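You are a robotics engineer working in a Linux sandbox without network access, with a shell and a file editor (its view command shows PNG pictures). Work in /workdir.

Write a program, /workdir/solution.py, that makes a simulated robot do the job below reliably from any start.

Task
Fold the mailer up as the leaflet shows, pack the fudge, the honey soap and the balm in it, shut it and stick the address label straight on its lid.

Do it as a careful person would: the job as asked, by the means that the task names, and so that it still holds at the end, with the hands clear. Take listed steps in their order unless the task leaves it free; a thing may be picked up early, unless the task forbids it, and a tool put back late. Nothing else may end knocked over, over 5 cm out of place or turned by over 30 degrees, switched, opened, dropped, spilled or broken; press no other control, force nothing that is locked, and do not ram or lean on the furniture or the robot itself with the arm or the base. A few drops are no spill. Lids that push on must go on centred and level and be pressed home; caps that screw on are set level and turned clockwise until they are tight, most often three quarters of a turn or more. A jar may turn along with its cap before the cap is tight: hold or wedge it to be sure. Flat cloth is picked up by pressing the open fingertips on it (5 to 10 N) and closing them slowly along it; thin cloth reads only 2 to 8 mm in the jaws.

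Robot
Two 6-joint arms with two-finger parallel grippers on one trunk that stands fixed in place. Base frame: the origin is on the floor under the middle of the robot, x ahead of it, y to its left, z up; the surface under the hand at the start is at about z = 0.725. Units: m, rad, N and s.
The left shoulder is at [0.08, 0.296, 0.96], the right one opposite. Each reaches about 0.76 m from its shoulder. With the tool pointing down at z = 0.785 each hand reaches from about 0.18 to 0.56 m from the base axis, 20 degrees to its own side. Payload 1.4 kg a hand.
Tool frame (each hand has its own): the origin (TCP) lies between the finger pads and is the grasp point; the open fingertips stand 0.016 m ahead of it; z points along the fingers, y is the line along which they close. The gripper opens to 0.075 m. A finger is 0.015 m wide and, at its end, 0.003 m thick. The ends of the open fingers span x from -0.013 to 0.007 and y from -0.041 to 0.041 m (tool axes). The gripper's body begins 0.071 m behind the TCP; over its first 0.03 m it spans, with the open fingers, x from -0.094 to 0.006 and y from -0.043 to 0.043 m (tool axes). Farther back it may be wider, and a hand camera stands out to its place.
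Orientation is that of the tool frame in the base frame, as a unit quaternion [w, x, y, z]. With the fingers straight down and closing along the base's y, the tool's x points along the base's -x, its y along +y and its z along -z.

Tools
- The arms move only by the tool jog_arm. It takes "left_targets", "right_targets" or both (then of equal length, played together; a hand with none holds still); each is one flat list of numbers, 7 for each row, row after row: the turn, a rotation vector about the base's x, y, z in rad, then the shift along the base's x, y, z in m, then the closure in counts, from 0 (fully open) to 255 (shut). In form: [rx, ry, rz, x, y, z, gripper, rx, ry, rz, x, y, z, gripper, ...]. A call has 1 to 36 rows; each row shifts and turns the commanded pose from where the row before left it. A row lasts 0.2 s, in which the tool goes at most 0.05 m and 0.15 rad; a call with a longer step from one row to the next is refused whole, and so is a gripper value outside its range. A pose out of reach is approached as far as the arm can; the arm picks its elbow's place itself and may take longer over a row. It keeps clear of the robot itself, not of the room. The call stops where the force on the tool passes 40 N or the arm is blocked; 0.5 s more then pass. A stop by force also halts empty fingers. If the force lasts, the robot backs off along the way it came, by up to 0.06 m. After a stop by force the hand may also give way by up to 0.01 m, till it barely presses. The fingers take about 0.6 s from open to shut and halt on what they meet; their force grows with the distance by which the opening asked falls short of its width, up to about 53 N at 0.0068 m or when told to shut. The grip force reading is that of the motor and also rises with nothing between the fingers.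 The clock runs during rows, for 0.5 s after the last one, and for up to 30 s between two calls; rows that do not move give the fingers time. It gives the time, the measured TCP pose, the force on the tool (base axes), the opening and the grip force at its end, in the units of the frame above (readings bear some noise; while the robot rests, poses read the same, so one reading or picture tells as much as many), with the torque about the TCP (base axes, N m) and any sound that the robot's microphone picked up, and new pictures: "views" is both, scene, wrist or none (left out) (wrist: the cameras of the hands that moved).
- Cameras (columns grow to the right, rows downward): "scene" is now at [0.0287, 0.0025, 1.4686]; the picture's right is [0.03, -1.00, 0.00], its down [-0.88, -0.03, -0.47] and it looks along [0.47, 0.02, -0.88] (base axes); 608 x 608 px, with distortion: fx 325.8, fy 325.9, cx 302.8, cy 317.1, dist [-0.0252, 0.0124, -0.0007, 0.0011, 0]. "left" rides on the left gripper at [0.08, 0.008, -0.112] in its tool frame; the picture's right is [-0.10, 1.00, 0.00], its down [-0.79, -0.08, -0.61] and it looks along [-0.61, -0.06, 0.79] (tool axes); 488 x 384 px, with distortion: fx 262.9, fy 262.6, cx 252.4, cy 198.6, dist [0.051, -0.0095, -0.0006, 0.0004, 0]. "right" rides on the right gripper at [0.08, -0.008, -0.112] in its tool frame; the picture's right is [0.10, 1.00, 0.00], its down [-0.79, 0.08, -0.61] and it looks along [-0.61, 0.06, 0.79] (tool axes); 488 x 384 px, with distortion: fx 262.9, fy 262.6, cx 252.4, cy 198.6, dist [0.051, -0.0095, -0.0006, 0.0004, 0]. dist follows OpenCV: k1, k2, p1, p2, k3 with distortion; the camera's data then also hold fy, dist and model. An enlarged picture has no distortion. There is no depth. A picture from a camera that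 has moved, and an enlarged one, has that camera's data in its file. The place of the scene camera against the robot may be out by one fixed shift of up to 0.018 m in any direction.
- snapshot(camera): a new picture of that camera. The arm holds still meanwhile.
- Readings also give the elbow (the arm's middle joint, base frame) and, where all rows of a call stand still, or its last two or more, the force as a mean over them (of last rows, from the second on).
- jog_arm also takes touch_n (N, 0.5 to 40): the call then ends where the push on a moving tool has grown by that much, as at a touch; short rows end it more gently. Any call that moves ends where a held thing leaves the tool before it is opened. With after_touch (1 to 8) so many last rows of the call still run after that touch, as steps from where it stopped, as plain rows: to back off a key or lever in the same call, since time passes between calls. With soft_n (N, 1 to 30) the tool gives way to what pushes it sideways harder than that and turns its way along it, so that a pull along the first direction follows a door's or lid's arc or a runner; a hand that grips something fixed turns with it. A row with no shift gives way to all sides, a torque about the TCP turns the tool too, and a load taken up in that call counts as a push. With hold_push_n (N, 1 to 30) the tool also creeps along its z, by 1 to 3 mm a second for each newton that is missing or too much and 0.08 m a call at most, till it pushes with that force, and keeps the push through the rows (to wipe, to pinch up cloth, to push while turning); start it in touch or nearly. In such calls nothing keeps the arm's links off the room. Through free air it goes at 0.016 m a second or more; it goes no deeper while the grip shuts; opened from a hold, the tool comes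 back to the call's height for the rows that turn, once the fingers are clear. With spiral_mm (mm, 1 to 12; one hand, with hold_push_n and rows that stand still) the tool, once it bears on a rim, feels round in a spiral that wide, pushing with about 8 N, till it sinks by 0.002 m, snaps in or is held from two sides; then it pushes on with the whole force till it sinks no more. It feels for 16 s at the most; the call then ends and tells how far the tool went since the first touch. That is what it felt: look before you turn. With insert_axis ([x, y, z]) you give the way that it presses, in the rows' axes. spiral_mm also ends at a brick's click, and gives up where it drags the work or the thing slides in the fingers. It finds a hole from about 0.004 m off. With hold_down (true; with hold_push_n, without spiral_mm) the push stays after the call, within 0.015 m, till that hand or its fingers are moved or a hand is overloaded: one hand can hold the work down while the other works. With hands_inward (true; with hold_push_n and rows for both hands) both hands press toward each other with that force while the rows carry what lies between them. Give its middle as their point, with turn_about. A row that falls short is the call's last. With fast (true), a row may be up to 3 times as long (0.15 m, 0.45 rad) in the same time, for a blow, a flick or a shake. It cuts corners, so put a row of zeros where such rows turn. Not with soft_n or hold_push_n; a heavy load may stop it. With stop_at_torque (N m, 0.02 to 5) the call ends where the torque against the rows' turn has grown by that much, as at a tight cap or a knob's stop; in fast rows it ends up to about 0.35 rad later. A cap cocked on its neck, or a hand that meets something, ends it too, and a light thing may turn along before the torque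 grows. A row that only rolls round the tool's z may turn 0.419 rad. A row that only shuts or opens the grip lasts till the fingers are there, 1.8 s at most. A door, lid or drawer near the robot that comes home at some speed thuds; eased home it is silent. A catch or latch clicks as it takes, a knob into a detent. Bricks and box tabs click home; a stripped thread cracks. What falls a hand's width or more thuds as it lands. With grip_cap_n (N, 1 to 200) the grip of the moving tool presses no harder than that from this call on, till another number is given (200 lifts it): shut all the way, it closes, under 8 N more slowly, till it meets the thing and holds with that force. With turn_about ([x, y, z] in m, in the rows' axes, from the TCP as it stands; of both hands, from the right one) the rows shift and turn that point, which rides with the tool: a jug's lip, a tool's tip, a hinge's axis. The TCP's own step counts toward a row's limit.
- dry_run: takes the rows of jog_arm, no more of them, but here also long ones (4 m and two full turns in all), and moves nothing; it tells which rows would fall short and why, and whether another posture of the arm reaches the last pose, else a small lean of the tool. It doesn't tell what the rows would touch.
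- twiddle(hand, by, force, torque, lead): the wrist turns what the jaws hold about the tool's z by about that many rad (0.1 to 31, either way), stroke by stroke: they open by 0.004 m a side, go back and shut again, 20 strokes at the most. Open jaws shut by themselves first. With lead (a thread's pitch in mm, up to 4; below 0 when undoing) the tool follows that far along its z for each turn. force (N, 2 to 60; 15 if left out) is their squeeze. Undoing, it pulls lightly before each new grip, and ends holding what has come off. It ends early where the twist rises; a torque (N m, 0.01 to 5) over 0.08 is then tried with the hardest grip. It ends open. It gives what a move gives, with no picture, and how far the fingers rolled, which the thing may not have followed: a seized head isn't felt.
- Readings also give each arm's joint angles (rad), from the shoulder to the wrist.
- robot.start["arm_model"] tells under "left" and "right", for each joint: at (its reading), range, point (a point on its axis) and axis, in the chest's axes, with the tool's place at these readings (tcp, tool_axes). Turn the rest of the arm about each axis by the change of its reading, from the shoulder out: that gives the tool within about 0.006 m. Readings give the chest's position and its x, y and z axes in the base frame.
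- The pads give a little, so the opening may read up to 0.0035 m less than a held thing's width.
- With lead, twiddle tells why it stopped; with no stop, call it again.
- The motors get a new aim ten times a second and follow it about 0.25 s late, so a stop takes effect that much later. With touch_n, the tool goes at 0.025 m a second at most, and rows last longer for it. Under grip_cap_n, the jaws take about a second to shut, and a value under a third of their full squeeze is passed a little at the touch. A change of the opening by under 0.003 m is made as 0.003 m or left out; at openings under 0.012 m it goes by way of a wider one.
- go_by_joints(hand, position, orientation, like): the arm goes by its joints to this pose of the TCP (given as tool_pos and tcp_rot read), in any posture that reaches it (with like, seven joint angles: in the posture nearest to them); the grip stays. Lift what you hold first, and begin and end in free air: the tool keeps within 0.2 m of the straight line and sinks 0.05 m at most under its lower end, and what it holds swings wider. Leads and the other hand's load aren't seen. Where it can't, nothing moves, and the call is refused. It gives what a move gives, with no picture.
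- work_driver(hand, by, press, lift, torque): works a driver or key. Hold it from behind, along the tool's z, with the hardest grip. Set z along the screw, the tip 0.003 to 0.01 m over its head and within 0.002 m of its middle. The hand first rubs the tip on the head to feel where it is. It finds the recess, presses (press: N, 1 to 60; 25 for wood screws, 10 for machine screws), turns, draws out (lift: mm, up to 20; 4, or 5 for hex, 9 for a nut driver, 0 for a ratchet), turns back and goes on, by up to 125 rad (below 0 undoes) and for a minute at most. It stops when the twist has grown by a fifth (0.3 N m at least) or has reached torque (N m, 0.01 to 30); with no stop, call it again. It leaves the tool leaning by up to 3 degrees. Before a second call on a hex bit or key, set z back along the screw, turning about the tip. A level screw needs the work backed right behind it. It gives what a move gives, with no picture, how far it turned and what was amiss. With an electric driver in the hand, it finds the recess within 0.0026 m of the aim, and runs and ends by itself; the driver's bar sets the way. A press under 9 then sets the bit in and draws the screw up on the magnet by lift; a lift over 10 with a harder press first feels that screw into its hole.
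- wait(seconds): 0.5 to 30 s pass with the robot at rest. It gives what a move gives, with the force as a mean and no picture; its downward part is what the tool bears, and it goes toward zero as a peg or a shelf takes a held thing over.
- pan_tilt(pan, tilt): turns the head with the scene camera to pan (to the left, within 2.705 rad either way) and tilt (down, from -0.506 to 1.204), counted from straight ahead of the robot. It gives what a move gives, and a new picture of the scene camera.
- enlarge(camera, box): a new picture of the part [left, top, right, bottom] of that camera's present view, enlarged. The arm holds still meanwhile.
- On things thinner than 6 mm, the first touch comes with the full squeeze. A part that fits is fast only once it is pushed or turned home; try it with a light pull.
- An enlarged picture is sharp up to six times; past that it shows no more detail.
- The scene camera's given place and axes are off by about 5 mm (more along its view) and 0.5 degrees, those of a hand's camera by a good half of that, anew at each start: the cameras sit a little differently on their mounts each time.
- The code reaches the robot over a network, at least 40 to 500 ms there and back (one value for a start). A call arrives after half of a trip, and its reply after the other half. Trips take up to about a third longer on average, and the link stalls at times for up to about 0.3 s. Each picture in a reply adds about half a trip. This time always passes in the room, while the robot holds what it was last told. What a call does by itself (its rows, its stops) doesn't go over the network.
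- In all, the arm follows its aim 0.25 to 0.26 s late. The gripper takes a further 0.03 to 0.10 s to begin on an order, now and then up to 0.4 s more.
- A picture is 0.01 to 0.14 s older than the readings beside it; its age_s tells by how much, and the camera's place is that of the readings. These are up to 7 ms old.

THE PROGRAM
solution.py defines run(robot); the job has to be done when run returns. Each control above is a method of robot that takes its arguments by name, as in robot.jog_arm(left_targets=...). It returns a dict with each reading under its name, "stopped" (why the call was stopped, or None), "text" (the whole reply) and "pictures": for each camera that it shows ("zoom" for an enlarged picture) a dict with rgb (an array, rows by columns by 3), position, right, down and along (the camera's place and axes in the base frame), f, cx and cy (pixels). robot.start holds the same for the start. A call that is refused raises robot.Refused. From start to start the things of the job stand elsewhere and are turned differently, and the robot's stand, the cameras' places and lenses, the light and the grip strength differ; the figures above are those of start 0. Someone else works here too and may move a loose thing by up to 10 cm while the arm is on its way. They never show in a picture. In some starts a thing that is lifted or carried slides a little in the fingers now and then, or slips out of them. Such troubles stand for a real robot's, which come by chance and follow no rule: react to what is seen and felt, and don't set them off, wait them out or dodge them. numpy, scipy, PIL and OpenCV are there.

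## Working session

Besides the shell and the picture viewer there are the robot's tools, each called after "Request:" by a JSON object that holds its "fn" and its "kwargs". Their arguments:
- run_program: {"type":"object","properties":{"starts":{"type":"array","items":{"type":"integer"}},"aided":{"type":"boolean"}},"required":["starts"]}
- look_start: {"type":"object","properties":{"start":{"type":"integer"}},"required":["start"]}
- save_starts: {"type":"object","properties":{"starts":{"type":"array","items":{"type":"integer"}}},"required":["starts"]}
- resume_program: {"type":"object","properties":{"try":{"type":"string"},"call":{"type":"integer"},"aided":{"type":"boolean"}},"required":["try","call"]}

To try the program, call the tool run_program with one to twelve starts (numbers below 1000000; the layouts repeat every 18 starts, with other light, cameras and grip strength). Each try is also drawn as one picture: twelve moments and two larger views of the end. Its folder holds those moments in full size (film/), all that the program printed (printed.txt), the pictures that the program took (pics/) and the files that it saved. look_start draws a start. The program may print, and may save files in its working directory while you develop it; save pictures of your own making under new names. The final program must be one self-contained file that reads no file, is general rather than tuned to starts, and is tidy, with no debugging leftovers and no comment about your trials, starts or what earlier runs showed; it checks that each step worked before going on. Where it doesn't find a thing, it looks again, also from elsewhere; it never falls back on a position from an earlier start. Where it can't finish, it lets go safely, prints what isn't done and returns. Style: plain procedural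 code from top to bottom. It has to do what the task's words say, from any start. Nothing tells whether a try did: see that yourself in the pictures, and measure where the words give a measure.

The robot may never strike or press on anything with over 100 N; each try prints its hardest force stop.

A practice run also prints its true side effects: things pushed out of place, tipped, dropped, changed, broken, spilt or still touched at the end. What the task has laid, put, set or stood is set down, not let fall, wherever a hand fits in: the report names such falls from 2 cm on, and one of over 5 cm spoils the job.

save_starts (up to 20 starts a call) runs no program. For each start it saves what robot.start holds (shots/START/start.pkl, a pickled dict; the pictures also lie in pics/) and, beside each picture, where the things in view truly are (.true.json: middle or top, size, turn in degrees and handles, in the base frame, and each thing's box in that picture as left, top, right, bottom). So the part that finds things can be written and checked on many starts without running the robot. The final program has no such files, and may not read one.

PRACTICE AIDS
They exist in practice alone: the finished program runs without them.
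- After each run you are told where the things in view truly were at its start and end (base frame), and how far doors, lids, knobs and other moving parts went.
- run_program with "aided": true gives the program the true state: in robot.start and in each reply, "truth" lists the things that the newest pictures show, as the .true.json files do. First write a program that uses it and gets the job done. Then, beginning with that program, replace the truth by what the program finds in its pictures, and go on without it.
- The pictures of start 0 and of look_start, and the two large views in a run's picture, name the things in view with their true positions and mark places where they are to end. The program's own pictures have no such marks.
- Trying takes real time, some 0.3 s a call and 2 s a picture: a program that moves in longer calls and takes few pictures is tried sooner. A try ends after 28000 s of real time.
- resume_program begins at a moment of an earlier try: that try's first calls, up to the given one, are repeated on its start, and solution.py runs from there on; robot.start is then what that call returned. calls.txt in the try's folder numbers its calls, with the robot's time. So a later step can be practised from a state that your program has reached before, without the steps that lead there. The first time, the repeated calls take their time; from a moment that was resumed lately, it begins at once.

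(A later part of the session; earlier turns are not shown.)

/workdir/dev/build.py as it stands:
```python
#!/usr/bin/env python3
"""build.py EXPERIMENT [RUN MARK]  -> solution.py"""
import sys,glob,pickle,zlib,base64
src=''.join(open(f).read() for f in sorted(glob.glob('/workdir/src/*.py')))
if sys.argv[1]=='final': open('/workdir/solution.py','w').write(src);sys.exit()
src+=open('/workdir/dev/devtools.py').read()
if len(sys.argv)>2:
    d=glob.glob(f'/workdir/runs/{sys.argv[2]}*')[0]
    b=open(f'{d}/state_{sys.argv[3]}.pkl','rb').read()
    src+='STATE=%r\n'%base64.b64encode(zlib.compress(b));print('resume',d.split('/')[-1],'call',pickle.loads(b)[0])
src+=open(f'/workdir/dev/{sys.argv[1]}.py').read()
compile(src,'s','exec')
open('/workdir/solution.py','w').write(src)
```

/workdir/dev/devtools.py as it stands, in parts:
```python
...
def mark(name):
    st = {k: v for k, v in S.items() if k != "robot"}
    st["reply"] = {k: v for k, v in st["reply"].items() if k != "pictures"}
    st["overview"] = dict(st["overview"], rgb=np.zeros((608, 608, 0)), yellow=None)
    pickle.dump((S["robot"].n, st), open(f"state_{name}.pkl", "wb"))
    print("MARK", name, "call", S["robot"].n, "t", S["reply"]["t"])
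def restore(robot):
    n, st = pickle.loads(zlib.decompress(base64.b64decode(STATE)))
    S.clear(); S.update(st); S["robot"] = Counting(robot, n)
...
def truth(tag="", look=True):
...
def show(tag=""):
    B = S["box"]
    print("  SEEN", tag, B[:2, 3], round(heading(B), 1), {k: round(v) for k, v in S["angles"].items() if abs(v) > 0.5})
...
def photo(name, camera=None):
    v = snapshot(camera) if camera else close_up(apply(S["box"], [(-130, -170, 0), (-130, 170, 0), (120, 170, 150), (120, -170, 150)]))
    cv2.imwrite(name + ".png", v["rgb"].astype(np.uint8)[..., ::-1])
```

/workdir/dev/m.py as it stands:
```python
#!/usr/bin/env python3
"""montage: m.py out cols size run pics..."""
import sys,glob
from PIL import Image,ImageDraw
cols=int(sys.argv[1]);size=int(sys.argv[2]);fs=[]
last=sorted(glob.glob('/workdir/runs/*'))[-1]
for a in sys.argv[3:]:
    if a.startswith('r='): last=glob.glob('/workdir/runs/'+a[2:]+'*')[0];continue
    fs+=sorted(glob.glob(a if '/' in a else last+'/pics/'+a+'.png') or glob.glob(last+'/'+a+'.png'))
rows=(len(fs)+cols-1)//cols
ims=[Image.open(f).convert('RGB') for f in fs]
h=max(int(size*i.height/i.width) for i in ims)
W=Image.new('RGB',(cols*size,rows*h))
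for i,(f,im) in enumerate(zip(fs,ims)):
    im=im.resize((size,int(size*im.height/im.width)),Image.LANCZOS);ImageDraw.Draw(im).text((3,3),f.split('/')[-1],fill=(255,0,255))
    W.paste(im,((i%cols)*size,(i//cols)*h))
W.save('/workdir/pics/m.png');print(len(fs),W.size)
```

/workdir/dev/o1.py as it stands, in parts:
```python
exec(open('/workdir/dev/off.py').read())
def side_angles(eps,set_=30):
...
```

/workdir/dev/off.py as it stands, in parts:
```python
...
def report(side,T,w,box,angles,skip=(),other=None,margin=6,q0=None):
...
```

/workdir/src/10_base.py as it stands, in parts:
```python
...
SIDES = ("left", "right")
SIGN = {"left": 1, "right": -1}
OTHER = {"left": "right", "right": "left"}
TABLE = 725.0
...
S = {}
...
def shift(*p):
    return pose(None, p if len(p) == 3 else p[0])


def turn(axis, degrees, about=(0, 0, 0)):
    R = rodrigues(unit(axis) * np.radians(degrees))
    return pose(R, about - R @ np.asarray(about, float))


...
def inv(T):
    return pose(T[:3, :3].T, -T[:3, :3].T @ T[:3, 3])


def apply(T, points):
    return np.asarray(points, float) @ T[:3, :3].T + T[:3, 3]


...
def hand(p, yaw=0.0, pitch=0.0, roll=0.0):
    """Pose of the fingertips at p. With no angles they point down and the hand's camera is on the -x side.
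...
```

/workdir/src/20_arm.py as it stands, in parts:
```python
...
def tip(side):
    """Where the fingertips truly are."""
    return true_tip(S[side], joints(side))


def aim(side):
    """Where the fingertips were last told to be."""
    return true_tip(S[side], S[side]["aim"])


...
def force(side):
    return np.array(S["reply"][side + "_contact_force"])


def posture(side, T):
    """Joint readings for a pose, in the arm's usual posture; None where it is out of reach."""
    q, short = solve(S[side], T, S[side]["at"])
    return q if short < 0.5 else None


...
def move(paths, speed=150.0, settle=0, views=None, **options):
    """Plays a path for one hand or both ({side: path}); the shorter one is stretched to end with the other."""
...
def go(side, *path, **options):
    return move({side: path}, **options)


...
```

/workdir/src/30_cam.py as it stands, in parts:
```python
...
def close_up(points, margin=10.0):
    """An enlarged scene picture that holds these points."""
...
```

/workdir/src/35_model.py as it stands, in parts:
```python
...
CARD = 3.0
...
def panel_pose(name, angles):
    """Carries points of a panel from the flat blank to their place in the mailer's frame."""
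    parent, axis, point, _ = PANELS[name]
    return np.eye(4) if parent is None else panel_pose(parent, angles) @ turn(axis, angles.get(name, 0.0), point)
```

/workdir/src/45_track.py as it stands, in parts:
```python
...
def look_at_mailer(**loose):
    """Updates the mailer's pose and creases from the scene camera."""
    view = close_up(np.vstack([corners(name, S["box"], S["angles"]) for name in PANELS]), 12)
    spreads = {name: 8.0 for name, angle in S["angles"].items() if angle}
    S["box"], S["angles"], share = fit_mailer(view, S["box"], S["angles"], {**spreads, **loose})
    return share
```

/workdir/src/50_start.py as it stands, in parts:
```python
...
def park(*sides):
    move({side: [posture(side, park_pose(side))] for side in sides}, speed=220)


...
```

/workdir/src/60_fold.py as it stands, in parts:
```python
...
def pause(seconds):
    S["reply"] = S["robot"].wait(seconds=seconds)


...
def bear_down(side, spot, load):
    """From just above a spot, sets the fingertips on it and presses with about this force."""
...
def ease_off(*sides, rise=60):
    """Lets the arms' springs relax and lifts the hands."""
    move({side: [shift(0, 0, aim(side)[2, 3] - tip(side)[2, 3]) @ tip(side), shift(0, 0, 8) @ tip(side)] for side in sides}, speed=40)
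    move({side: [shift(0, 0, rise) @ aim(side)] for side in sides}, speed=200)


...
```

View /workdir/pics/leaf.png

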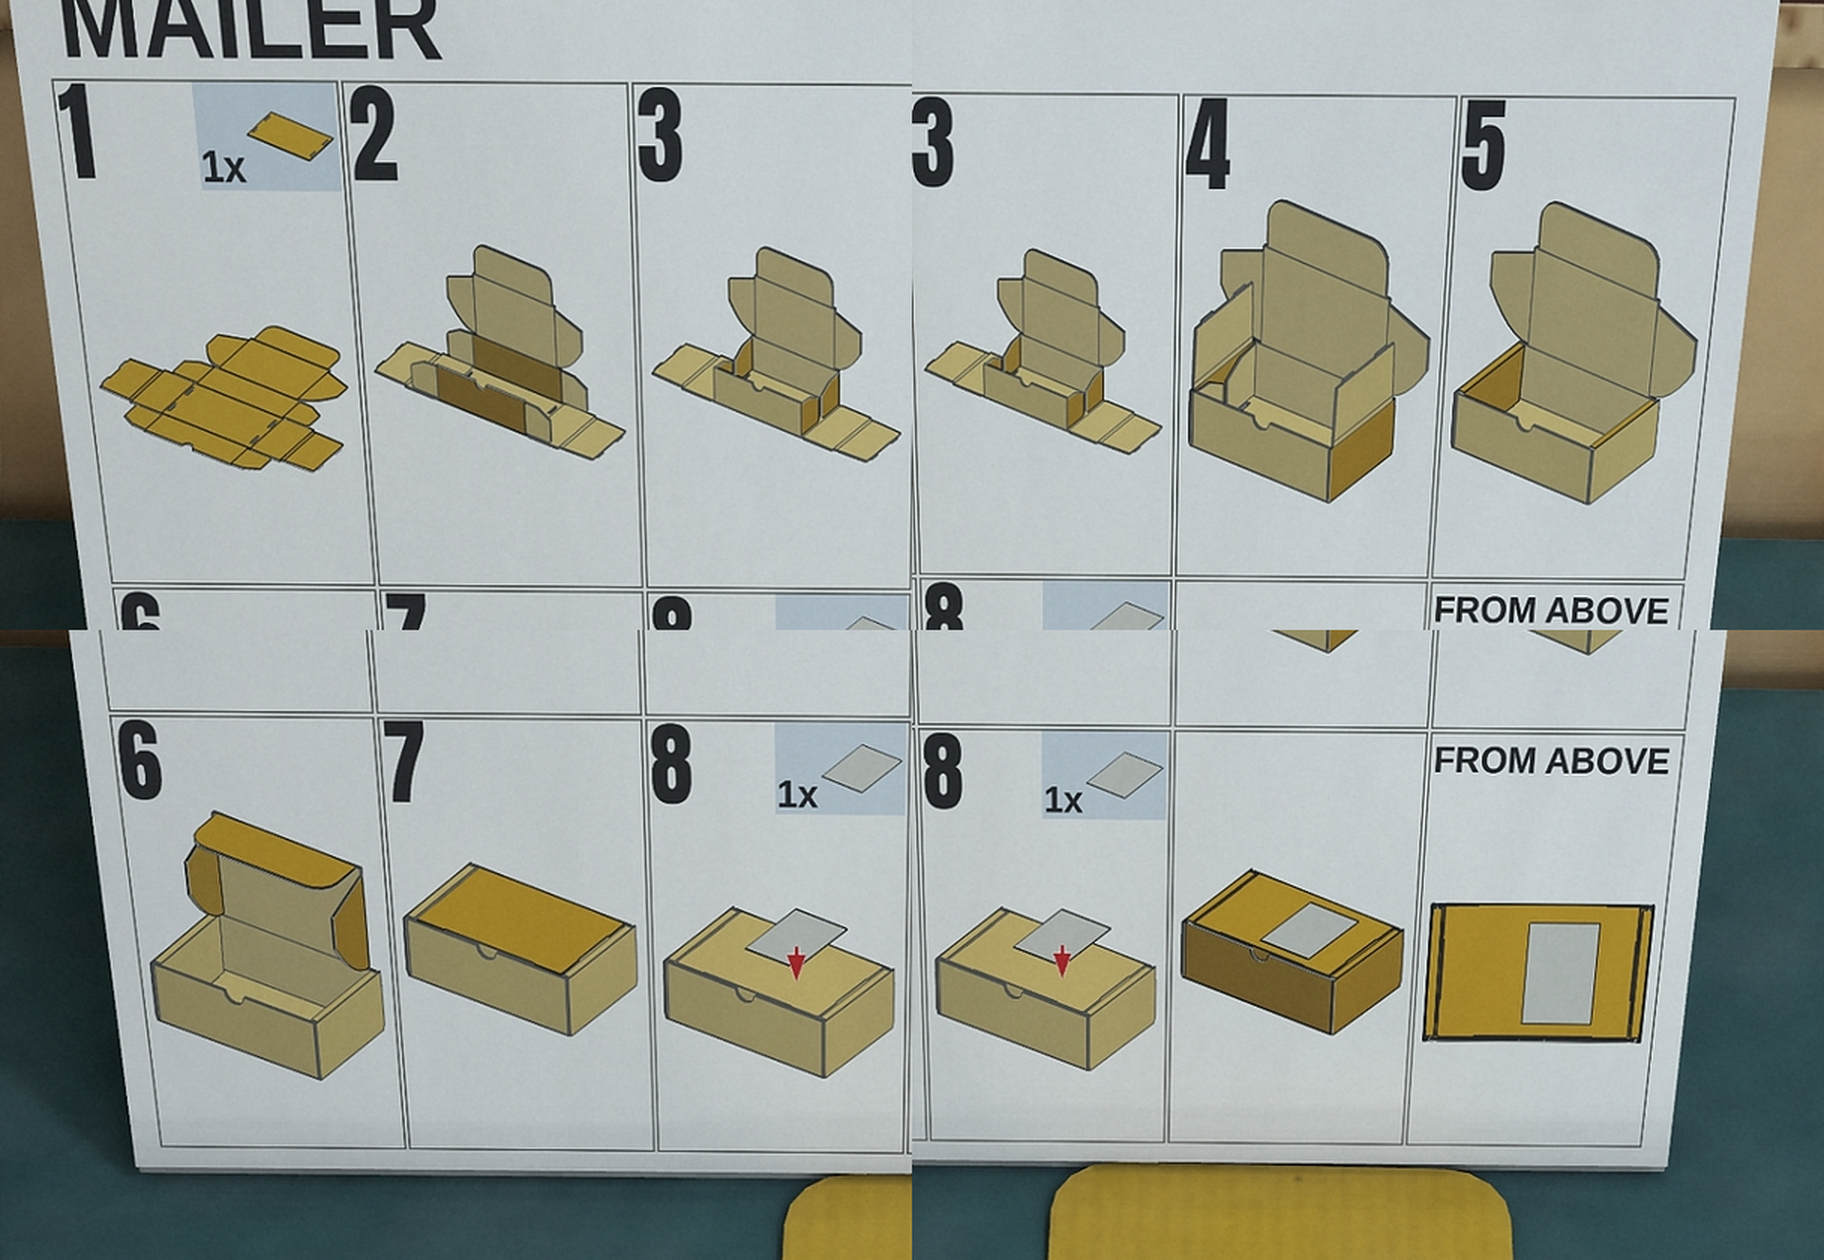

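View /workdir/pics/blank.png

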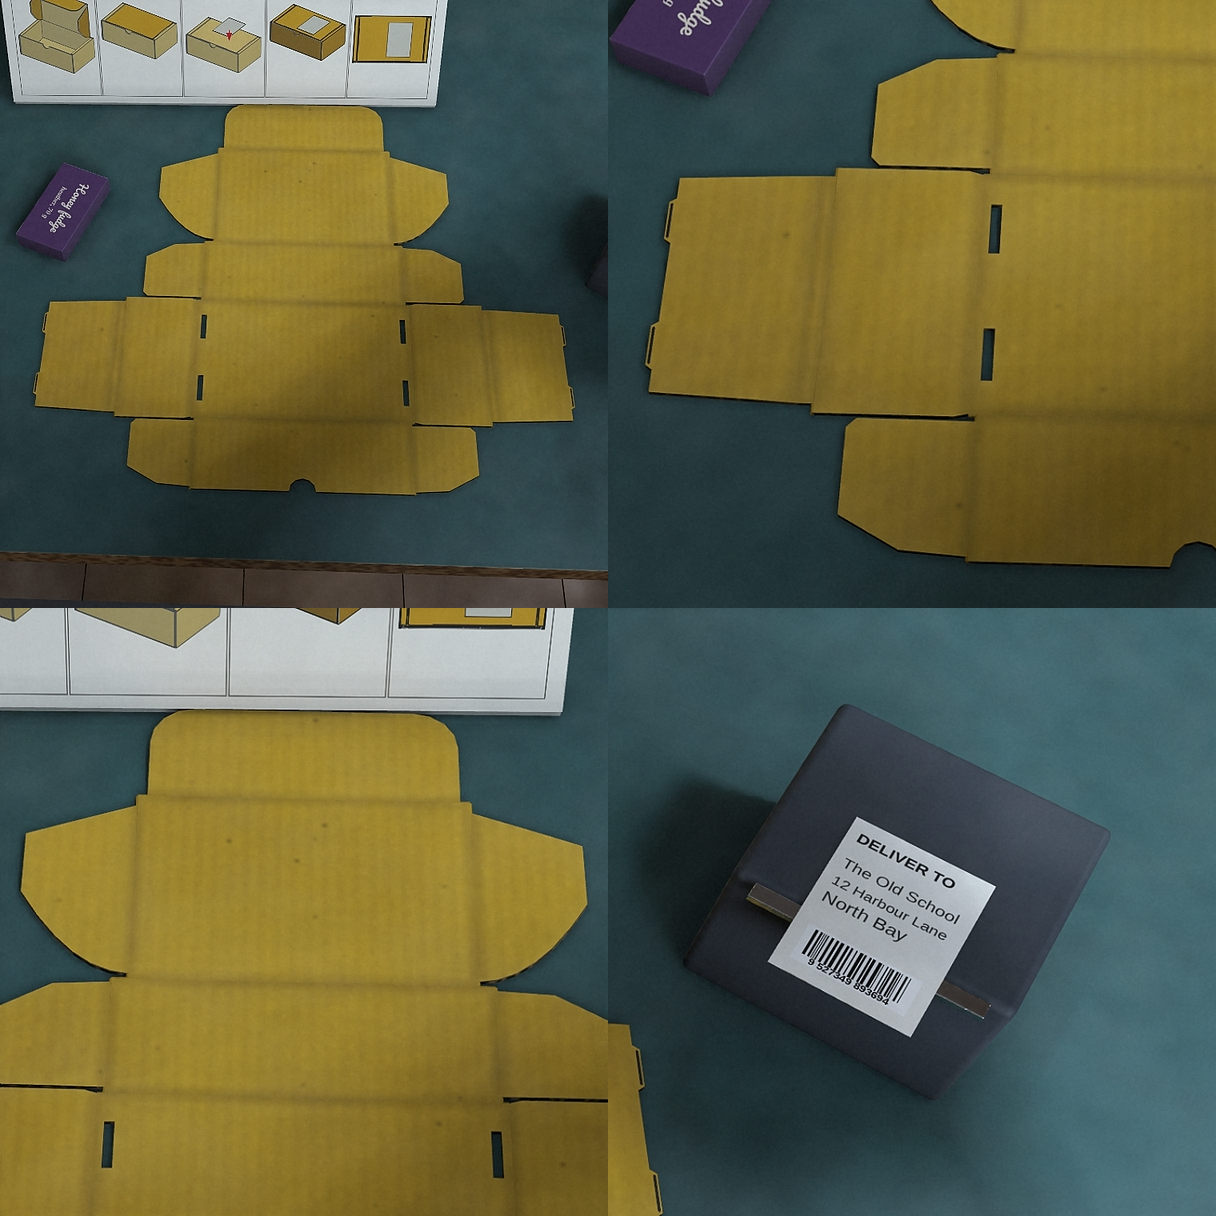

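```bash
cd /workdir; cat > dev/x5.py <<'EOF'
def ang(side):
    close_up(apply(S["box"], [(-130, -200, 0), (-130, 200, 0), (200, 200, 150), (200, -200, 150)]))
    f = S["robot"].fresh
    return [f.get(f"mailer {side} " + name, {}).get("now") for name in ("outer wall", "wall top", "inner wall")], [round(1e3*c) for c in f["mailer"]["centre"][:2]]
def trial(s, lean, push, hold=22):
    o, g = OTHER[s], SIGN[s]
    B = S["box"]
    H = B @ hand((0, g * 148, CARD + 1), 0, 0, g * 25)
    P = B @ hand((0, g * (224 + 6), 0.5), 0, 0, -g * lean)
    move({o: [(posture(o, shift(0, 0, 80) @ H), 0.0)], s: [(posture(s, shift(0, g * 30, 80) @ P), 0.0)]}, speed=220)
    move({o: [shift(0, 0, 5) @ H], s: [shift(0, 0, 5) @ P]}, settle=1)
    bear_down(o, H, hold)
    bear_down(s, P, 4)
    def st(t):
        print("  ", t, "tip", (inv(B) @ tip(s))[:3, 3], "aim", (inv(B) @ aim(s))[:3, 3], "F", force(s), "lean", round(np.degrees(np.arcsin((inv(B) @ tip(s))[1, 2])), 1), "H", (inv(B) @ tip(o))[:3, 3], force(o)[2], ang(s))
    st("down")
    A = aim(s)
    for k in (0.5, 1):
        go(s, B @ shift(0, -g * push * k, 0) @ inv(B) @ A, speed=40, settle=1); st(f"in{push*k}")
    A = aim(s)
    for a in (3, 6, 10, 15, 22, 30):
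        r = np.radians(a)
        go(s, B @ shift(0, -g * 65 * (1 - np.cos(r)), 65 * np.sin(r)) @ inv(B) @ A, speed=30, settle=1); st(f"up{a}")
    pause(2); st("held")
    go(s, B @ shift(0, g * (push + 15), 10) @ inv(B) @ aim(s), speed=60)
    go(s, shift(0, g * 30, 60) @ aim(s))
    ease_off(o); park(*SIDES)
    look_at_mailer(**{f"{s} inner": 20}); show(); truth()
def run(robot):
    restore(robot)
    global rep
    rep = lambda *a: None
    trial("left", 15, 22)
    trial("right", 20, 32)
    mark("sides")
EOF
python3 dev/build.py x5 024 dragged
```

```text
resume 024_start0 call 65
```

Request:
{"fn": "resume_program", "kwargs": {"try": "024_start0", "call": 65, "aided": true}}

```text
start 0: the program ran to its end; ended at 201 s after 75 calls; force stops 0; side effects: none; picture: runs/029_start0/film.png
truly, at the start (base frame, m): mailer middle [0.406, -0.031, 0.726], turned -90.0 degrees; fudge middle [0.55, 0.192, 0.734], turned 158.0 degrees; mailer inside top [0.41, -0.031, 0.728], turned -90.0 degrees; honey soap middle [0.38, 0.367, 0.734], turned -55.0 degrees; balm middle [0.502, 0.295, 0.734], turned 175.0 degrees; address label middle [0.464, -0.336, 0.8], turned -123.0 degrees; mailer left inner wall middle [0.405, 0.164, 0.726], turned to 0.0 degrees (shut 90.0, open 0.0); mailer left wall top middle [0.405, 0.129, 0.726], turned to 0.0 degrees (shut 90.0, open 0.0); mailer left outer wall middle [0.406, 0.094, 0.726], turned to -0.0 degrees (shut 90.0, open 0.0); label feeder middle [0.498, -0.358, 0.762], turned -123.0 degrees; mailer left front ear middle [0.319, 0.084, 0.726], turned to -0.0 degrees (shut 90.0, open 0.0); mailer left back ear middle [0.492, 0.085, 0.726], turned to 0.0 degrees (shut 90.0, open 0.0); mailer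 left lid wing middle [0.58, 0.075, 0.726], turned to 0.0 degrees (shut 90.0, open 0.0); mailer front wall middle [0.318, -0.031, 0.726], turned to 0.0 degrees (shut 90.0, open 0.0); mailer right inner wall middle [0.406, -0.225, 0.726], turned to 0.0 degrees (shut 90.0, open 0.0); mailer back wall middle [0.494, -0.03, 0.726], turned to -0.0 degrees (shut 90.0, open 0.0)
truly, at the end (base frame, m): mailer middle [0.321, 0.003, 0.727], turned -84.0 degrees; fudge middle [0.55, 0.192, 0.734], turned 158.0 degrees; mailer inside top [0.325, 0.003, 0.728], turned -84.0 degrees; honey soap middle [0.38, 0.367, 0.734], turned -55.0 degrees; balm middle [0.502, 0.295, 0.734], turned 175.0 degrees; address label middle [0.464, -0.336, 0.8], turned -123.0 degrees; label feeder middle [0.498, -0.358, 0.762], turned -123.0 degrees; mailer left inner wall middle [0.299, 0.195, 0.727], turned to -0.3 degrees (shut 90.0, open 0.0); mailer right inner wall middle [0.342, -0.19, 0.727], turned to -0.5 degrees (shut 90.0, open 0.0); mailer left wall top middle [0.303, 0.161, 0.727], turned to 0.4 degrees (shut 90.0, open 0.0); mailer right wall top middle [0.339, -0.156, 0.727], turned to 0.6 degrees (shut 90.0, open 0.0); mailer left outer wall middle [0.307, 0.127, 0.727], turned to 0.0 degrees (shut 90.0, open 0.0); mailer right front ear middle [0.248, -0.121, 0.727], turned to 0.0 degrees (shut 90.0, open 0.0); mailer right outer wall middle [0.335, -0.122, 0.727], turned to -0.0 degrees (shut 90.0, open 0.0)
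truly, parts that move: mailer left inner wall turns from 90 (shut) to 0 (open) degrees: 0 at the start, -0.5 to 12.6 on the way, -0.3 at the end; mailer left wall top turns from 90 (shut) to 0 (open) degrees: 0 at the start, 0 to 12.3 on the way, 0.4 at the end; mailer left outer wall turns from 90 (shut) to 0 (open) degrees: -0 at the start, -0.1 to -0 on the way, 0 at the end; mailer left front ear turns from 90 (shut) to 0 (open) degrees: -0 at the start, -0 to 0.1 on the way, 0.1 at the end; mailer left back ear turns from 90 (shut) to 0 (open) degrees: 0 at the start, 0 to 0.1 on the way, 0.1 at the end; mailer left lid wing turns from 90 (shut) to 0 (open) degrees: 0 at the start, 0 to 0 on the way, 0 at the end; mailer front wall turns from 90 (shut) to 0 (open) degrees: 0 at the start, 0 to 0.2 on the way, 0.2 at the end; mailer right inner wall turns from 90 (shut) to 0 (open) degrees: 0 at the start, -0.5 to 0 on the way, -0.5 at the end
 9.5 -1.5] lean -9.3 H [ -2.7 149.8   1.5] 12.3 ([-0.1, 0.9, 0.3], [319, 8])
   up10 tip [  0.5 226.9   7.6] aim [  0.4 206.8  13.9] F [ 0.4  8.4 -2.5] lean -9.3 H [ -2.7 149.8   1.5] 13.0 ([-0.1, 2.6, 2.3], [319, 8])
   up15 tip [  1.  226.2  13.1] aim [  0.4 205.5  19.5] F [-0.1  8.9 -1.9] lean -9.3 H [ -2.7 149.8   1.5] 11.5 ([-0.1, 4.8, 4.7], [319, 8])
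   up22 tip [  1.5 224.   20.3] aim [  0.4 203.   27. ] F [ 1.1  9.3 -0.8] lean -9.0 H [ -2.7 149.8   1.5] 12.3 ([-0.1, 8.0, 8.1], [320, 8])
   up30 tip [  1.5 220.7  29.5] aim [  0.4 199.   35.1] F [0.8 7.9 0.4] lean -8.7 H [ -2.7 149.8   1.5] 12.4 ([-0.1, 12.3, 12.5], [320, 8])
   held tip [  1.  220.9  29.6] aim [  0.4 199.   35.1] F [ 0.2  8.4 -0.4] lean -8.7 H [ -2.7 149.8   1.5] 12.8 ([-0.1, 12.3, 12.6], [320, 8])
  SEEN  [340.2   9.6] 6.8 {'left inner': 3}
T 105  box[319, 11, 727],-83,0
   down tip [  -0.8 -229.9    2.3] aim [  -0.  -230.    -0.2] F [-0.4 -0.8  5.7] lean 19.8 H [  -2.3 -152.3    1.4] 13.6 ([-0.1, 0.5, -0.5], [321, 6])
   in16.0 tip [  -1.4 -227.     1.8] aim [  -0.  -214.    -0.2] F [  2.3 -10.8  16.6] lean 16.7 H [  -2.3 -152.3    1.4] 14.0 ([-0.1, 0.5, -0.5], [321, 6])
   in32 tip [  -1.8 -225.9    0.7] aim [  -0.  -198.    -0.2] F [  5.  -15.2  23.5] lean 12.6 H [  -2.6 -152.4    1.5] 14.3 ([-0.1, 0.5, -0.5], [321, 6])
   up3 tip [  -1.4 -226.2    1.8] aim [  -0.  -197.9    3.2] F [  5.1 -15.6  17.2] lean 12.5 H [  -2.6 -152.4    1.5] 14.6 ([-0.1, 0.5, -0.5], [321, 6])
   up6 tip [  -1.3 -225.9    2.2] aim [  -0.  -197.6    6.6] F [  4.3 -12.7   9.3] lean 12.4 H [  -1.5 -152.3    2. ] 15.5 ([-0.1, 0.6, -0.5], [321, 6])
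   up10 tip [  -1.2 -199.4    9.6] aim [  -0.  -197.    11.1] F [ 2.2 -0.9 -2.2] lean 19.3 H [  -1.5 -152.8    2.2] 14.0 ([-0.1, 0.6, -0.5], [321, 6])
   up15 tip [  -0.1 -198.5   15.4] aim [  -0.  -195.8   16.7] F [ 1.2  0.3 -2. ] lean 19.3 H [  -1.8 -152.4    1.3] 14.7 ([-0.1, 0.6, -0.5], [321, 6])
   up22 tip [  -0.1 -196.    22.2] aim [  -0.  -193.3   24.2] F [ 0.3  0.  -1.3] lean 19.3 H [  -1.8 -152.4    1.3] 14.9 ([-0.1, 0.6, -0.5], [321, 6])
   up30 tip [   0.2 -191.4   30.2] aim [  -0.  -189.3   32.3] F [ 0.1 -0.8 -1.8] lean 19.5 H [  -1.8 -152.4    1.3] 14.6 ([-0.1, 0.6, -0.5], [321, 6])
   held tip [   0.2 -191.4   30.2] aim [  -0.  -189.3   32.3] F [ 0.4 -0.5 -2.2] lean 19.5 H [  -2.4 -152.1    1. ] 13.4 ([-0.1, 0.6, -0.5], [321, 6])
  SEEN  [341.8   1.3] 6.2 {'left inner': 3, 'right inner': 3}
T 140  box[321, 3, 727],-84,0
MARK sides call 140 t 200.3
```

```bash
cd /workdir; head -8 runs/029_start0/printed.txt
cat > dev/o2.py <<'EOF'
exec(open('/workdir/dev/off.py').read())
print(np.degrees(S['left']['range']).round())
def side_hand(p,az,el,spin=0): return hand(p,-az,0,-(90-el))@turn(Z,spin)
for bx,by,yaw in [(285,30,0),(340,6,6),(400,30,0),(340,30,20)]:
    box=shift(bx,by,TABLE)@turn(Z,yaw);print('box',bx,by,yaw)
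    H=(box@hand((-25,0,3),90,0,0),0)
    print(' holder',report('right',*H,box,{},skip=['floor']))
    T=box@hand((186,140,1),0,0,-10);print(' edge',[report('left',box@hand((186,140,1),0,p,-10),0,box,None)[0] for p in (0,15,30)])
    q=None
    for th,r,az,el in [(15,85,0,25),(25,80,10,18),(45,70,15,15),(65,60,15,15),(90,54,8,20),(115,52,0,35),(142,52,-10,45)]:
        ang={'back':th,'lid':min(0,100-th)}
        p=apply(panel_pose('back',ang),(56.5+r,74,-6))
        T=box@side_hand(p,az,el)
        m,q=report('left',T,0,box,ang,skip=['back','lid'],other=H,q0=q)
        print('  ',th,m,np.degrees(q).round())
EOF
python3 dev/o2.py
```

```text
   down tip [  0.4 229.7   2. ] aim [  0.4 229.7   2.6] F [2.8 1.5 3.9] lean -14.8 H [ -2.4 149.6   1.3] 11.8 ([-0.1, 0.5, -0.5], [319, 8])
   in11.0 tip [ -0.1 228.2   1.4] aim [  0.4 218.7   2.6] F [-0.6  7.3 13.1] lean -12.6 H [ -2.4 149.6   1.3] 11.5 ([-0.1, 0.5, -0.5], [319, 8])
   in22 tip [ -0.3 227.    1. ] aim [  0.4 207.7   2.6] F [ 2.2 12.1 18.9] lean -9.9 H [ -2.4 149.6   1.3] 11.7 ([-0.1, 0.5, -0.5], [319, 8])
   up3 tip [  0.5 227.1   2. ] aim [  0.4 207.7   6. ] F [2.7 9.1 6. ] lean -9.5 H [ -2.7 149.8   1.5] 12.6 ([-0.1, 0.6, -0.5], [319, 8])
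   up6 tip [  0.9 227.3   3.7] aim [  0.4 207.4   9.4] F [ 3.7  9.5 -1.5] lean -9.3 H [ -2.7 149.8   1.5] 12.3 ([-0.1, 0.9, 0.3], [319, 8])
   up10 tip [  0.5 226.9   7.6] aim [  0.4 206.8  13.9] F [ 0.4  8.4 -2.5] lean -9.3 H [ -2.7 149.8   1.5] 13.0 ([-0.1, 2.6, 2.3], [319, 8])
   up15 tip [  1.  226.2  13.1] aim [  0.4 205.5  19.5] F [-0.1  8.9 -1.9] lean -9.3 H [ -2.7 149.8   1.5] 11.5 ([-0.1, 4.8, 4.7], [319, 8])
   up22 tip [  1.5 224.   20.3] aim [  0.4 203.   27. ] F [ 1.1  9.3 -0.8] lean -9.0 H [ -2.7 149.8   1.5] 12.3 ([-0.1, 8.0, 8.1], [320, 8])
[[-148.  173.]
 [ -88.  118.]
 [   2.  175.]
 [ -88.   88.]
 [   2.  178.]
 [-118.  118.]]
box 285 30 0
 holder ('j4:48', array([ 1.1,  0.9,  1.6,  0.7,  1.6, -0.5]))
 edge ['j4:43', 'j4:70', 'j3:56, fA-table -2, fB-table -2']
   15 j5:23, fA-left wing -1, fB-left wing -1, other 91 cam/plate [ 4. 60. 97. 14. 25. 10.]
   25 j5:17, fA-left wing -1, fB-left wing -1, plate-left wing -1, motor-left wing 2, other 115 cam/plate [  4.  70.  77.  50.  19. -18.]
   45 j5:16, fA-left wing -1, plate-left wing -7, other 92 fA/plate [  5.  72.  71.  70.  18. -34.]
   65 j5:16, fA-left wing -1, plate-left wing -6, other 69 fA/plate [  5.  67.  81.  64.  18. -33.]
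   90 j5:18, other 43 fA/plate [  5.  51. 108.  28.  20.  -8.]
   115 j5:34, other 17 fA/plate [  9.  36. 129.   4.  36.  15.]
   142 j3:33, fB-left wing 1, plate-left wing 4, other -4 fA/plate [ 13.  28. 142. -11.  49.  31.]
box 340 6 6
 holder ('j4:47', array([ 0.9,  0.9,  1.6,  0.7,  1.6, -0.7]))
 edge ['j4:35', 'j4:64', 'j3:67, fA-table -2, fB-table -2']
   15 j5:25, fA-left wing -1, fB-left wing -1, other 91 cam/plate [ 5. 62. 92.  3. 27. 24.]
   25 j5:16, fA-left wing -1, fB-left wing -1, plate-left wing -1, motor-left wing 2, other 115 cam/plate [ 5. 70. 74. 34. 18.  2.]
   45 j5:13, fA-left wing -1, plate-left wing -7, other 92 fA/plate [  5.  72.  68.  53.  15. -14.]
   65 j5:13, fA-left wing -1, plate-left wing -6, other 69 fA/plate [  6.  66.  80.  46.  15. -12.]
   90 j5:18, other 43 fA/plate [  6.  52. 107.   9.  20.  13.]
   115 j5:36, other 17 fA/plate [ 10.  39. 123.  -4.  38.  27.]
   142 j3:41, fB-left wing 1, plate-left wing 4, other -4 fA/plate [ 15.  32. 134. -14.  53.  41.]
box 400 30 0
 holder ('j4:34', array([ 0.9,  1.1,  1.1,  0.9,  1.6, -0.7]))
 edge ['UNREACH 38, j3:1', 'j4:44', 'j2:62, fA-table -2, fB-table -2']
   15 j5:23, fA-left wing -1, fB-left wing -1, other 87 fore/wrist [ 3. 84. 42. 47. 25.  8.]
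   25 UNREACH 31, j4:1, fA-left wing -1, fB-left wing -1, plate-left wing -3, other 83 fore/wrist [  3. 103.   3.  87.  19. -16.]
   45 UNREACH 39, j4:1, fA-left wing -1, plate-left wing -11, other 80 fore/wrist [  4. 102.   3.  87.  18. -30.]
   65 UNREACH 34, j4:1, plate-left wing 4, other 78 fore/wrist [  4. 102.   3.  87.  18. -33.]
   90 UNREACH 130, j3:1, fA-table -70, fB-table -86, plate-table -102, plate-left outer 6, motor-table -74, cam-table -35, cam-left inner -3, wrist-table -42, wrist-left inner -10, other 101 plate/plate [  4. 117.   3.  87.  20. -18.]
   115 UNREACH 162, j3:1, fA-table -101, fB-table -118, plate-table -130, motor-table -93, cam-table -34, cam-left inner -5, wrist-table -42, wrist-left inner -18, other 92 fore/plate [  6. 117.   3.  87.  33.   4.]
   142 UNREACH 181, j3:1, fA-table -122, fB-table -133, plate-table -141, motor-table -108, cam-table -36, cam-left outer 2, cam-left top -4, cam-left inner -4, wrist-table -42, wrist-left inner -21, other 57 cam/plate [  8. 117.   3.  87.  44.  19.]
box 340 30 20
 holder ('j4:46', array([ 1. ,  0.9,  1.5,  0.7,  1.6, -0.9]))
 edge ['j4:51', 'j3:68', 'j3:51, fA-table -2, fB-table -2']
   15 j5:28, fA-left wing -1, fB-left wing -1, other 91 cam/plate [ -3.  54. 117. -23.  30.  36.]
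   25 j5:17, fA-left wing -1, fB-left wing -1, plate-left wing -1, motor-left wing 2, other 115 cam/plate [ -3.  58. 106.  -4.  19.  21.]
   45 j5:13, fA-left wing -1, plate-left wing -7, other 92 fA/plate [ -3.  57. 104.   9.  15.  10.]
   65 j5:13, fA-left wing -1, plate-left wing -6, other 69 fA/plate [ -1.  53. 113.   1.  15.  14.]
   90 j5:21, other 43 fA/plate [  0.  45. 131. -26.  23.  33.]
   115 j3:33, other 17 fA/plate [  6.  33. 142. -27.  43.  41.]
   142 j3:25, fB-left wing 1, plate-left wing 4, other -4 fA/plate [ 14.  27. 150. -31.  59.  53.]
```

```bash
cd /workdir; cat > dev/x5.py <<'EOF'
def side_hand(p, az, el, spin=0): return hand(p, -az, 0, -(90 - el)) @ turn(Z, spin)
def run(robot):
    restore(robot)
    global rep
    rep = lambda *a: None
    s, o, B = "left", "right", S["box"]
    H = B @ hand((-25, -10, CARD), 90, 15, -8)
    P = B @ hand((177, 147, 0), 0, 14, -6)
    move({o: [(posture(o, shift(0, 0, 80) @ H), 0.0)], s: [(posture(s, shift(0, 0, 80) @ P), 0.0)]}, speed=220)
    move({o: [shift(0, 0, 5) @ H], s: [shift(0, 0, 5) @ P]}, settle=1)
    bear_down(o, H, 22)
    bear_down(s, P, 3)
    def st(t):
        print("  ", t, "tip", (inv(B) @ tip(s))[:3, 3], "aim", (inv(B) @ aim(s))[:3, 3], "F", force(s), "H", (inv(B) @ tip(o))[:3, 3], force(o)[2], end=" "); truth()
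    st("down")
    z = (inv(B) @ aim(s))[2, 3]
    go(s, B @ hand((177, 124, z), 0, 14, -6), speed=40, settle=1); st("in")
    go(s, B @ hand((176, 123, 15), 0, 14, -10), speed=30, settle=1); st("up")
    go(s, B @ hand((174, 121, 35), 0, 14, -25), speed=40, settle=1); st("up")
    go(s, B @ hand((172, 112, 50), 0, 8, -55), speed=60, settle=1); st("roll"); photo("a")
    go(s, B @ side_hand((160, 95, 55), 0, 22), speed=60, settle=1); st("in"); photo("b")
    for th, r, az, el in [(45, 80, 12, 15), (65, 62, 12, 15), (90, 54, 8, 20), (115, 52, 0, 35), (130, 52, -5, 40), (142, 52, -10, 45)]:
        p = apply(panel_pose("back", {"back": th}), (56.5 + r, 78, -5))
        go(s, B @ side_hand(p, az, el), speed=60, settle=1); st(th); photo(f"c{th:03d}")
    mark("over")
EOF
python3 dev/build.py x5 024 dragged
```

```text
resume 024_start0 call 65
```

Request:
{"fn": "resume_program", "kwargs": {"try": "024_start0", "call": 65, "aided": true}}

```text
start 0: the program ran to its end; ended at 152 s after 41 calls; force stops 0; side effects: gift is still touched; picture: runs/030_start0/film.png
truly, at the start (base frame, m): mailer middle [0.406, -0.031, 0.726], turned -90.0 degrees; fudge middle [0.55, 0.192, 0.734], turned 158.0 degrees; mailer inside top [0.41, -0.031, 0.728], turned -90.0 degrees; honey soap middle [0.38, 0.367, 0.734], turned -55.0 degrees; balm middle [0.502, 0.295, 0.734], turned 175.0 degrees; address label middle [0.464, -0.336, 0.8], turned -123.0 degrees; mailer left inner wall middle [0.405, 0.164, 0.726], turned to 0.0 degrees (shut 90.0, open 0.0); mailer left wall top middle [0.405, 0.129, 0.726], turned to 0.0 degrees (shut 90.0, open 0.0); mailer left outer wall middle [0.406, 0.094, 0.726], turned to -0.0 degrees (shut 90.0, open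 0.0); label feeder middle [0.498, -0.358, 0.762], turned -123.0 degrees; mailer left front ear middle [0.319, 0.084, 0.726], turned to -0.0 degrees (shut 90.0, open 0.0); mailer left back ear middle [0.492, 0.085, 0.726], turned to 0.0 degrees (shut 90.0, open 0.0); mailer left lid wing middle [0.58, 0.075, 0.726], turned to 0.0 degrees (shut 90.0, open 0.0); mailer front wall middle [0.318, -0.031, 0.726], turned to 0.0 degrees (shut 90.0, open 0.0); mailer right inner wall middle [0.406, -0.225, 0.726], turned to 0.0 degrees (shut 90.0, open 0.0); mailer back wall middle [0.494, -0.03, 0.726], turned to -0.0 degrees (shut 90.0, open 0.0)
truly, at the end (base frame, m): mailer middle [0.32, 0.007, 0.726], turned -84.0 degrees; fudge middle [0.55, 0.192, 0.734], turned 158.0 degrees; mailer inside top [0.324, 0.008, 0.728], turned -84.0 degrees; honey soap middle [0.38, 0.367, 0.734], turned -55.0 degrees; balm middle [0.502, 0.295, 0.734], turned 175.0 degrees; address label middle [0.464, -0.336, 0.8], turned -123.0 degrees; mailer left outer wall middle [0.306, 0.132, 0.727], turned to 0.0 degrees (shut 90.0, open 0.0); mailer front wall middle [0.233, -0.002, 0.727], turned to 0.2 degrees (shut 90.0, open 0.0); mailer left wall top middle [0.302, 0.166, 0.727], turned to 1.1 degrees (shut 90.0, open 0.0); mailer left back ear middle [0.393, 0.131, 0.727], turned to 0.1 degrees (shut 90.0, open 0.0); mailer right outer wall middle [0.334, -0.117, 0.727], turned to 0.0 degrees (shut 90.0, open 0.0); mailer left front ear middle [0.221, 0.112, 0.727], turned to 0.1 degrees (shut 90.0, open 0.0); mailer left inner wall middle [0.299, 0.2, 0.727], turned to -0.0 degrees (shut 90.0, open 0.0); mailer back wall middle [0.408, 0.017, 0.726], turned to -0.0 degrees (shut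 90.0, open 0.0); mailer right front ear middle [0.247, -0.117, 0.727], turned to 0.0 degrees (shut 90.0, open 0.0); mailer right wall top middle [0.338, -0.152, 0.727], turned to 0.5 degrees (shut 90.0, open 0.0)
truly, parts that move: mailer left inner wall turns from 90 (shut) to 0 (open) degrees: 0 at the start, 0 to 0 on the way, -0 at the end; mailer left wall top turns from 90 (shut) to 0 (open) degrees: 0 at the start, 0 to 1.1 on the way, 1.1 at the end; mailer left outer wall turns from 90 (shut) to 0 (open) degrees: -0 at the start, -0 to -0 on the way, 0 at the end; mailer left front ear turns from 90 (shut) to 0 (open) degrees: -0 at the start, -0 to 0.1 on the way, 0.1 at the end; mailer left back ear turns from 90 (shut) to 0 (open) degrees: 0 at the start, 0 to 0.1 on the way, 0.1 at the end; mailer left lid wing turns from 90 (shut) to 0 (open) degrees: 0 at the start, 0 to 0 on the way, -0 at the end; mailer front wall turns from 90 (shut) to 0 (open) degrees: 0 at the start, 0 to 0.2 on the way, 0.2 at the end; mailer right inner wall turns from 90 (shut) to 0 (open) degrees: 0 at the start, 0 to 0 on the way, -0 at the end
   down tip [176.8 147.5   2.1] aim [177.  147.    1.6] F [-4.8  2.   4.3] H [-25.2 -11.7   1.4] 22.1 T 76  box[320, 7, 726],-83,0
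   in tip [175.2 142.5   2. ] aim [177.  124.    1.6] F [-4.   8.1  9.6] H [-24.9 -11.9   1.4] 20.7 T 78  box[320, 7, 726],-83,0
   up tip [175.1 126.3  12.5] aim [176. 123.  15.] F [ 4.3 -0.8 -1.5] H [-25.1 -11.8   1.4] 22.0 T 80  box[320, 7, 726],-84,0
   up tip [172.6 122.4  31.7] aim [174. 121.  35.] F [ 4.  -0.8 -1. ] H [-25.1 -11.8   1.4] 21.8 T 82  box[320, 7, 726],-84,0
   roll tip [172.7 113.5  50.3] aim [172. 112.  50.] F [-0.6  0.   1. ] H [-25.1 -11.8   1.4] 21.6 T 84  box[320, 7, 726],-84,0
   in tip [159.9  95.7  53.9] aim [160.  95.  55.] F [0.5 0.4 1.2] H [-25.1 -11.8   1.4] 21.7 T 87  box[320, 7, 726],-84,0
   45 tip [117.6  79.1  52.2] aim [117.7  78.   53.5] F [-4.2 -1.   2.9] H [-25.1 -11.8   1.4] 21.1 T 90  box[320, 7, 726],-84,0
   65 tip [87.3 78.3 51. ] aim [88.6 78.  54.9] F [ 1.9  0.  -2.3] H [-25.1 -11.8   1.4] 21.4 T 93  box[320, 7, 726],-84,0 Lt=1
   90 tip [61.3 77.6 53.9] aim [63.  78.  55.5] F [ 2.1  0.9 -3.4] H [-25.1 -11.8   1.4] 21.4 T 96  box[320, 7, 726],-84,0 Lt=1
   115 tip [38.6 78.5 50.1] aim [40.4 78.  51.4] F [ 2.4  0.1 -2.3] H [-24.5 -11.7   1.7] 21.6 T 99  box[320, 7, 726],-84,0 Lt=1
   130 tip [27.5 77.5 44.4] aim [28.1 78.  45.5] F [ 1.6  0.3 -1.7] H [-24.5 -11.7   1.7] 20.9 T 102  box[320, 7, 726],-84,0 Lt=1
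   142 tip [19.  78.1 37.3] aim [19.5 78.  38.6] F [ 1.7  0.  -2.9] H [-24.5 -11.7   1.7] 21.1 T 105  box[320, 7, 726],-84,0 Lt=1
MARK over call 106 t 151.5
```

```bash
cd /workdir; cat $(ls -d runs/* | tail -1)/printed.txt | head -9; python3 dev/m.py 4 380 a b 'c0*' 'c1*'
```

```text
   down tip [176.8 147.5   2.1] aim [177.  147.    1.6] F [-4.8  2.   4.3] H [-25.2 -11.7   1.4] 22.1 T 76  box[320, 7, 726],-83,0
   in tip [175.2 142.5   2. ] aim [177.  124.    1.6] F [-4.   8.1  9.6] H [-24.9 -11.9   1.4] 20.7 T 78  box[320, 7, 726],-83,0
   up tip [175.1 126.3  12.5] aim [176. 123.  15.] F [ 4.3 -0.8 -1.5] H [-25.1 -11.8   1.4] 22.0 T 80  box[320, 7, 726],-84,0
   up tip [172.6 122.4  31.7] aim [174. 121.  35.] F [ 4.  -0.8 -1. ] H [-25.1 -11.8   1.4] 21.8 T 82  box[320, 7, 726],-84,0
   roll tip [172.7 113.5  50.3] aim [172. 112.  50.] F [-0.6  0.   1. ] H [-25.1 -11.8   1.4] 21.6 T 84  box[320, 7, 726],-84,0
   in tip [159.9  95.7  53.9] aim [160.  95.  55.] F [0.5 0.4 1.2] H [-25.1 -11.8   1.4] 21.7 T 87  box[320, 7, 726],-84,0
   45 tip [117.6  79.1  52.2] aim [117.7  78.   53.5] F [-4.2 -1.   2.9] H [-25.1 -11.8   1.4] 21.1 T 90  box[320, 7, 726],-84,0
   65 tip [87.3 78.3 51. ] aim [88.6 78.  54.9] F [ 1.9  0.  -2.3] H [-25.1 -11.8   1.4] 21.4 T 93  box[320, 7, 726],-84,0 Lt=1
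   90 tip [61.3 77.6 53.9] aim [63.  78.  55.5] F [ 2.1  0.9 -3.4] H [-25.1 -11.8   1.4] 21.4 T 96  box[320, 7, 726],-84,0 Lt=1
8 (1520, 760)
```

View /workdir/pics/m.png

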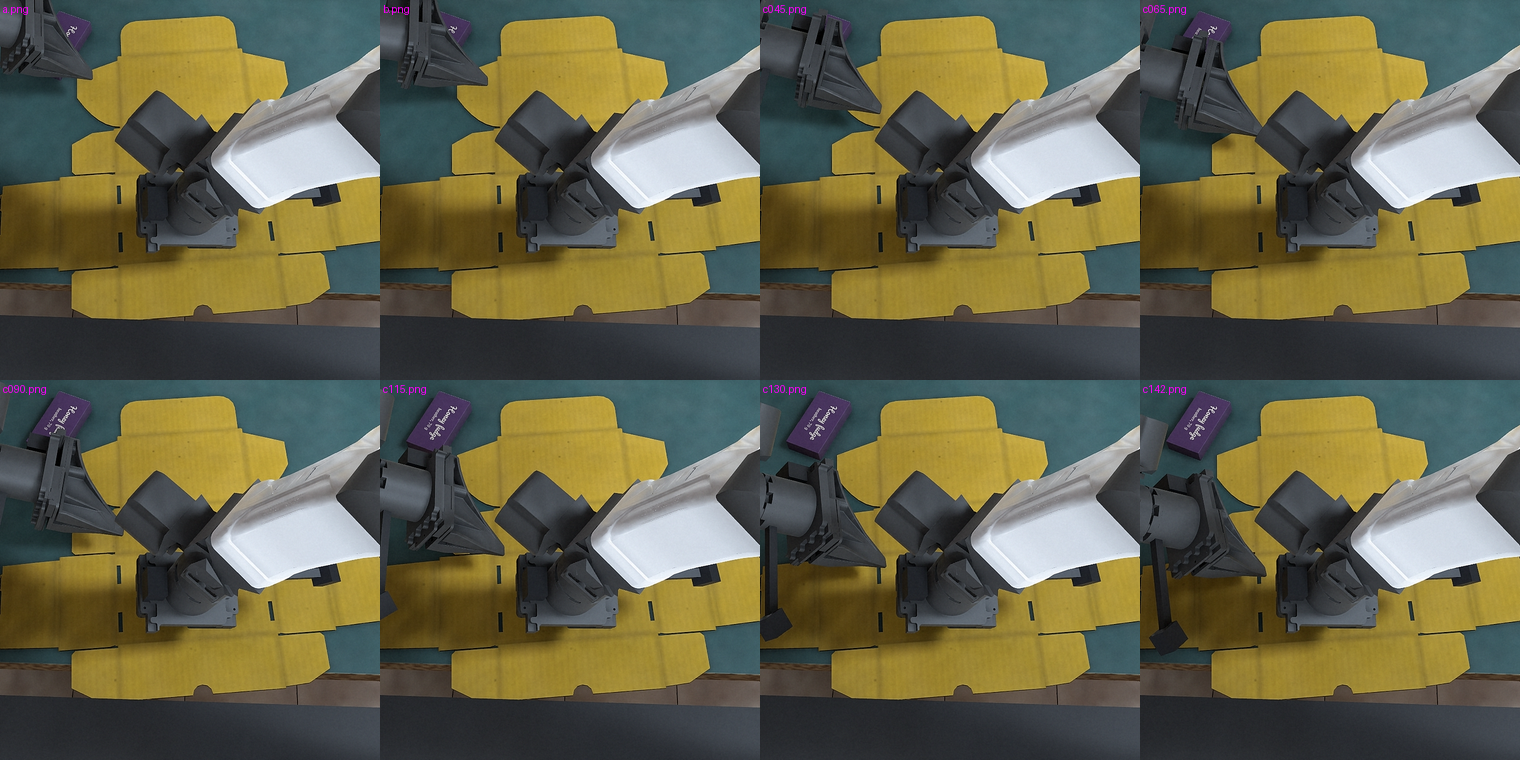

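```bash
cd /workdir; python3 - <<'EOF'
s=open('dev/x5.py').read()
s=s.replace("P = B @ hand((177, 147, 0), 0, 14, -6)","P = B @ hand((177, 143, 0), 0, 14, -14)")
s=s.replace("""    go(s, B @ hand((177, 124, z), 0, 14, -6), speed=40, settle=1); st("in")
    go(s, B @ hand((176, 123, 15), 0, 14, -10), speed=30, settle=1); st("up")
""","""    mark("down")
    for v, dz in ((133, 1), (124, 3), (124, 4.5), (124, 6), (124, 8), (124, 11), (123, 15)):
        go(s, B @ hand((177, v, z + dz), 0, 14, -14), speed=30, settle=1); st("in")
""")
s=s.replace("""    go(s, B @ hand((172, 112, 50)""","""    if S["robot"].fresh["mailer back wall"]["now"] < 2: return
    go(s, B @ hand((172, 112, 50)""")
open('dev/x5.py','w').write(s)
EOF
python3 dev/build.py x5 024 dragged
```

```text
resume 024_start0 call 65
```

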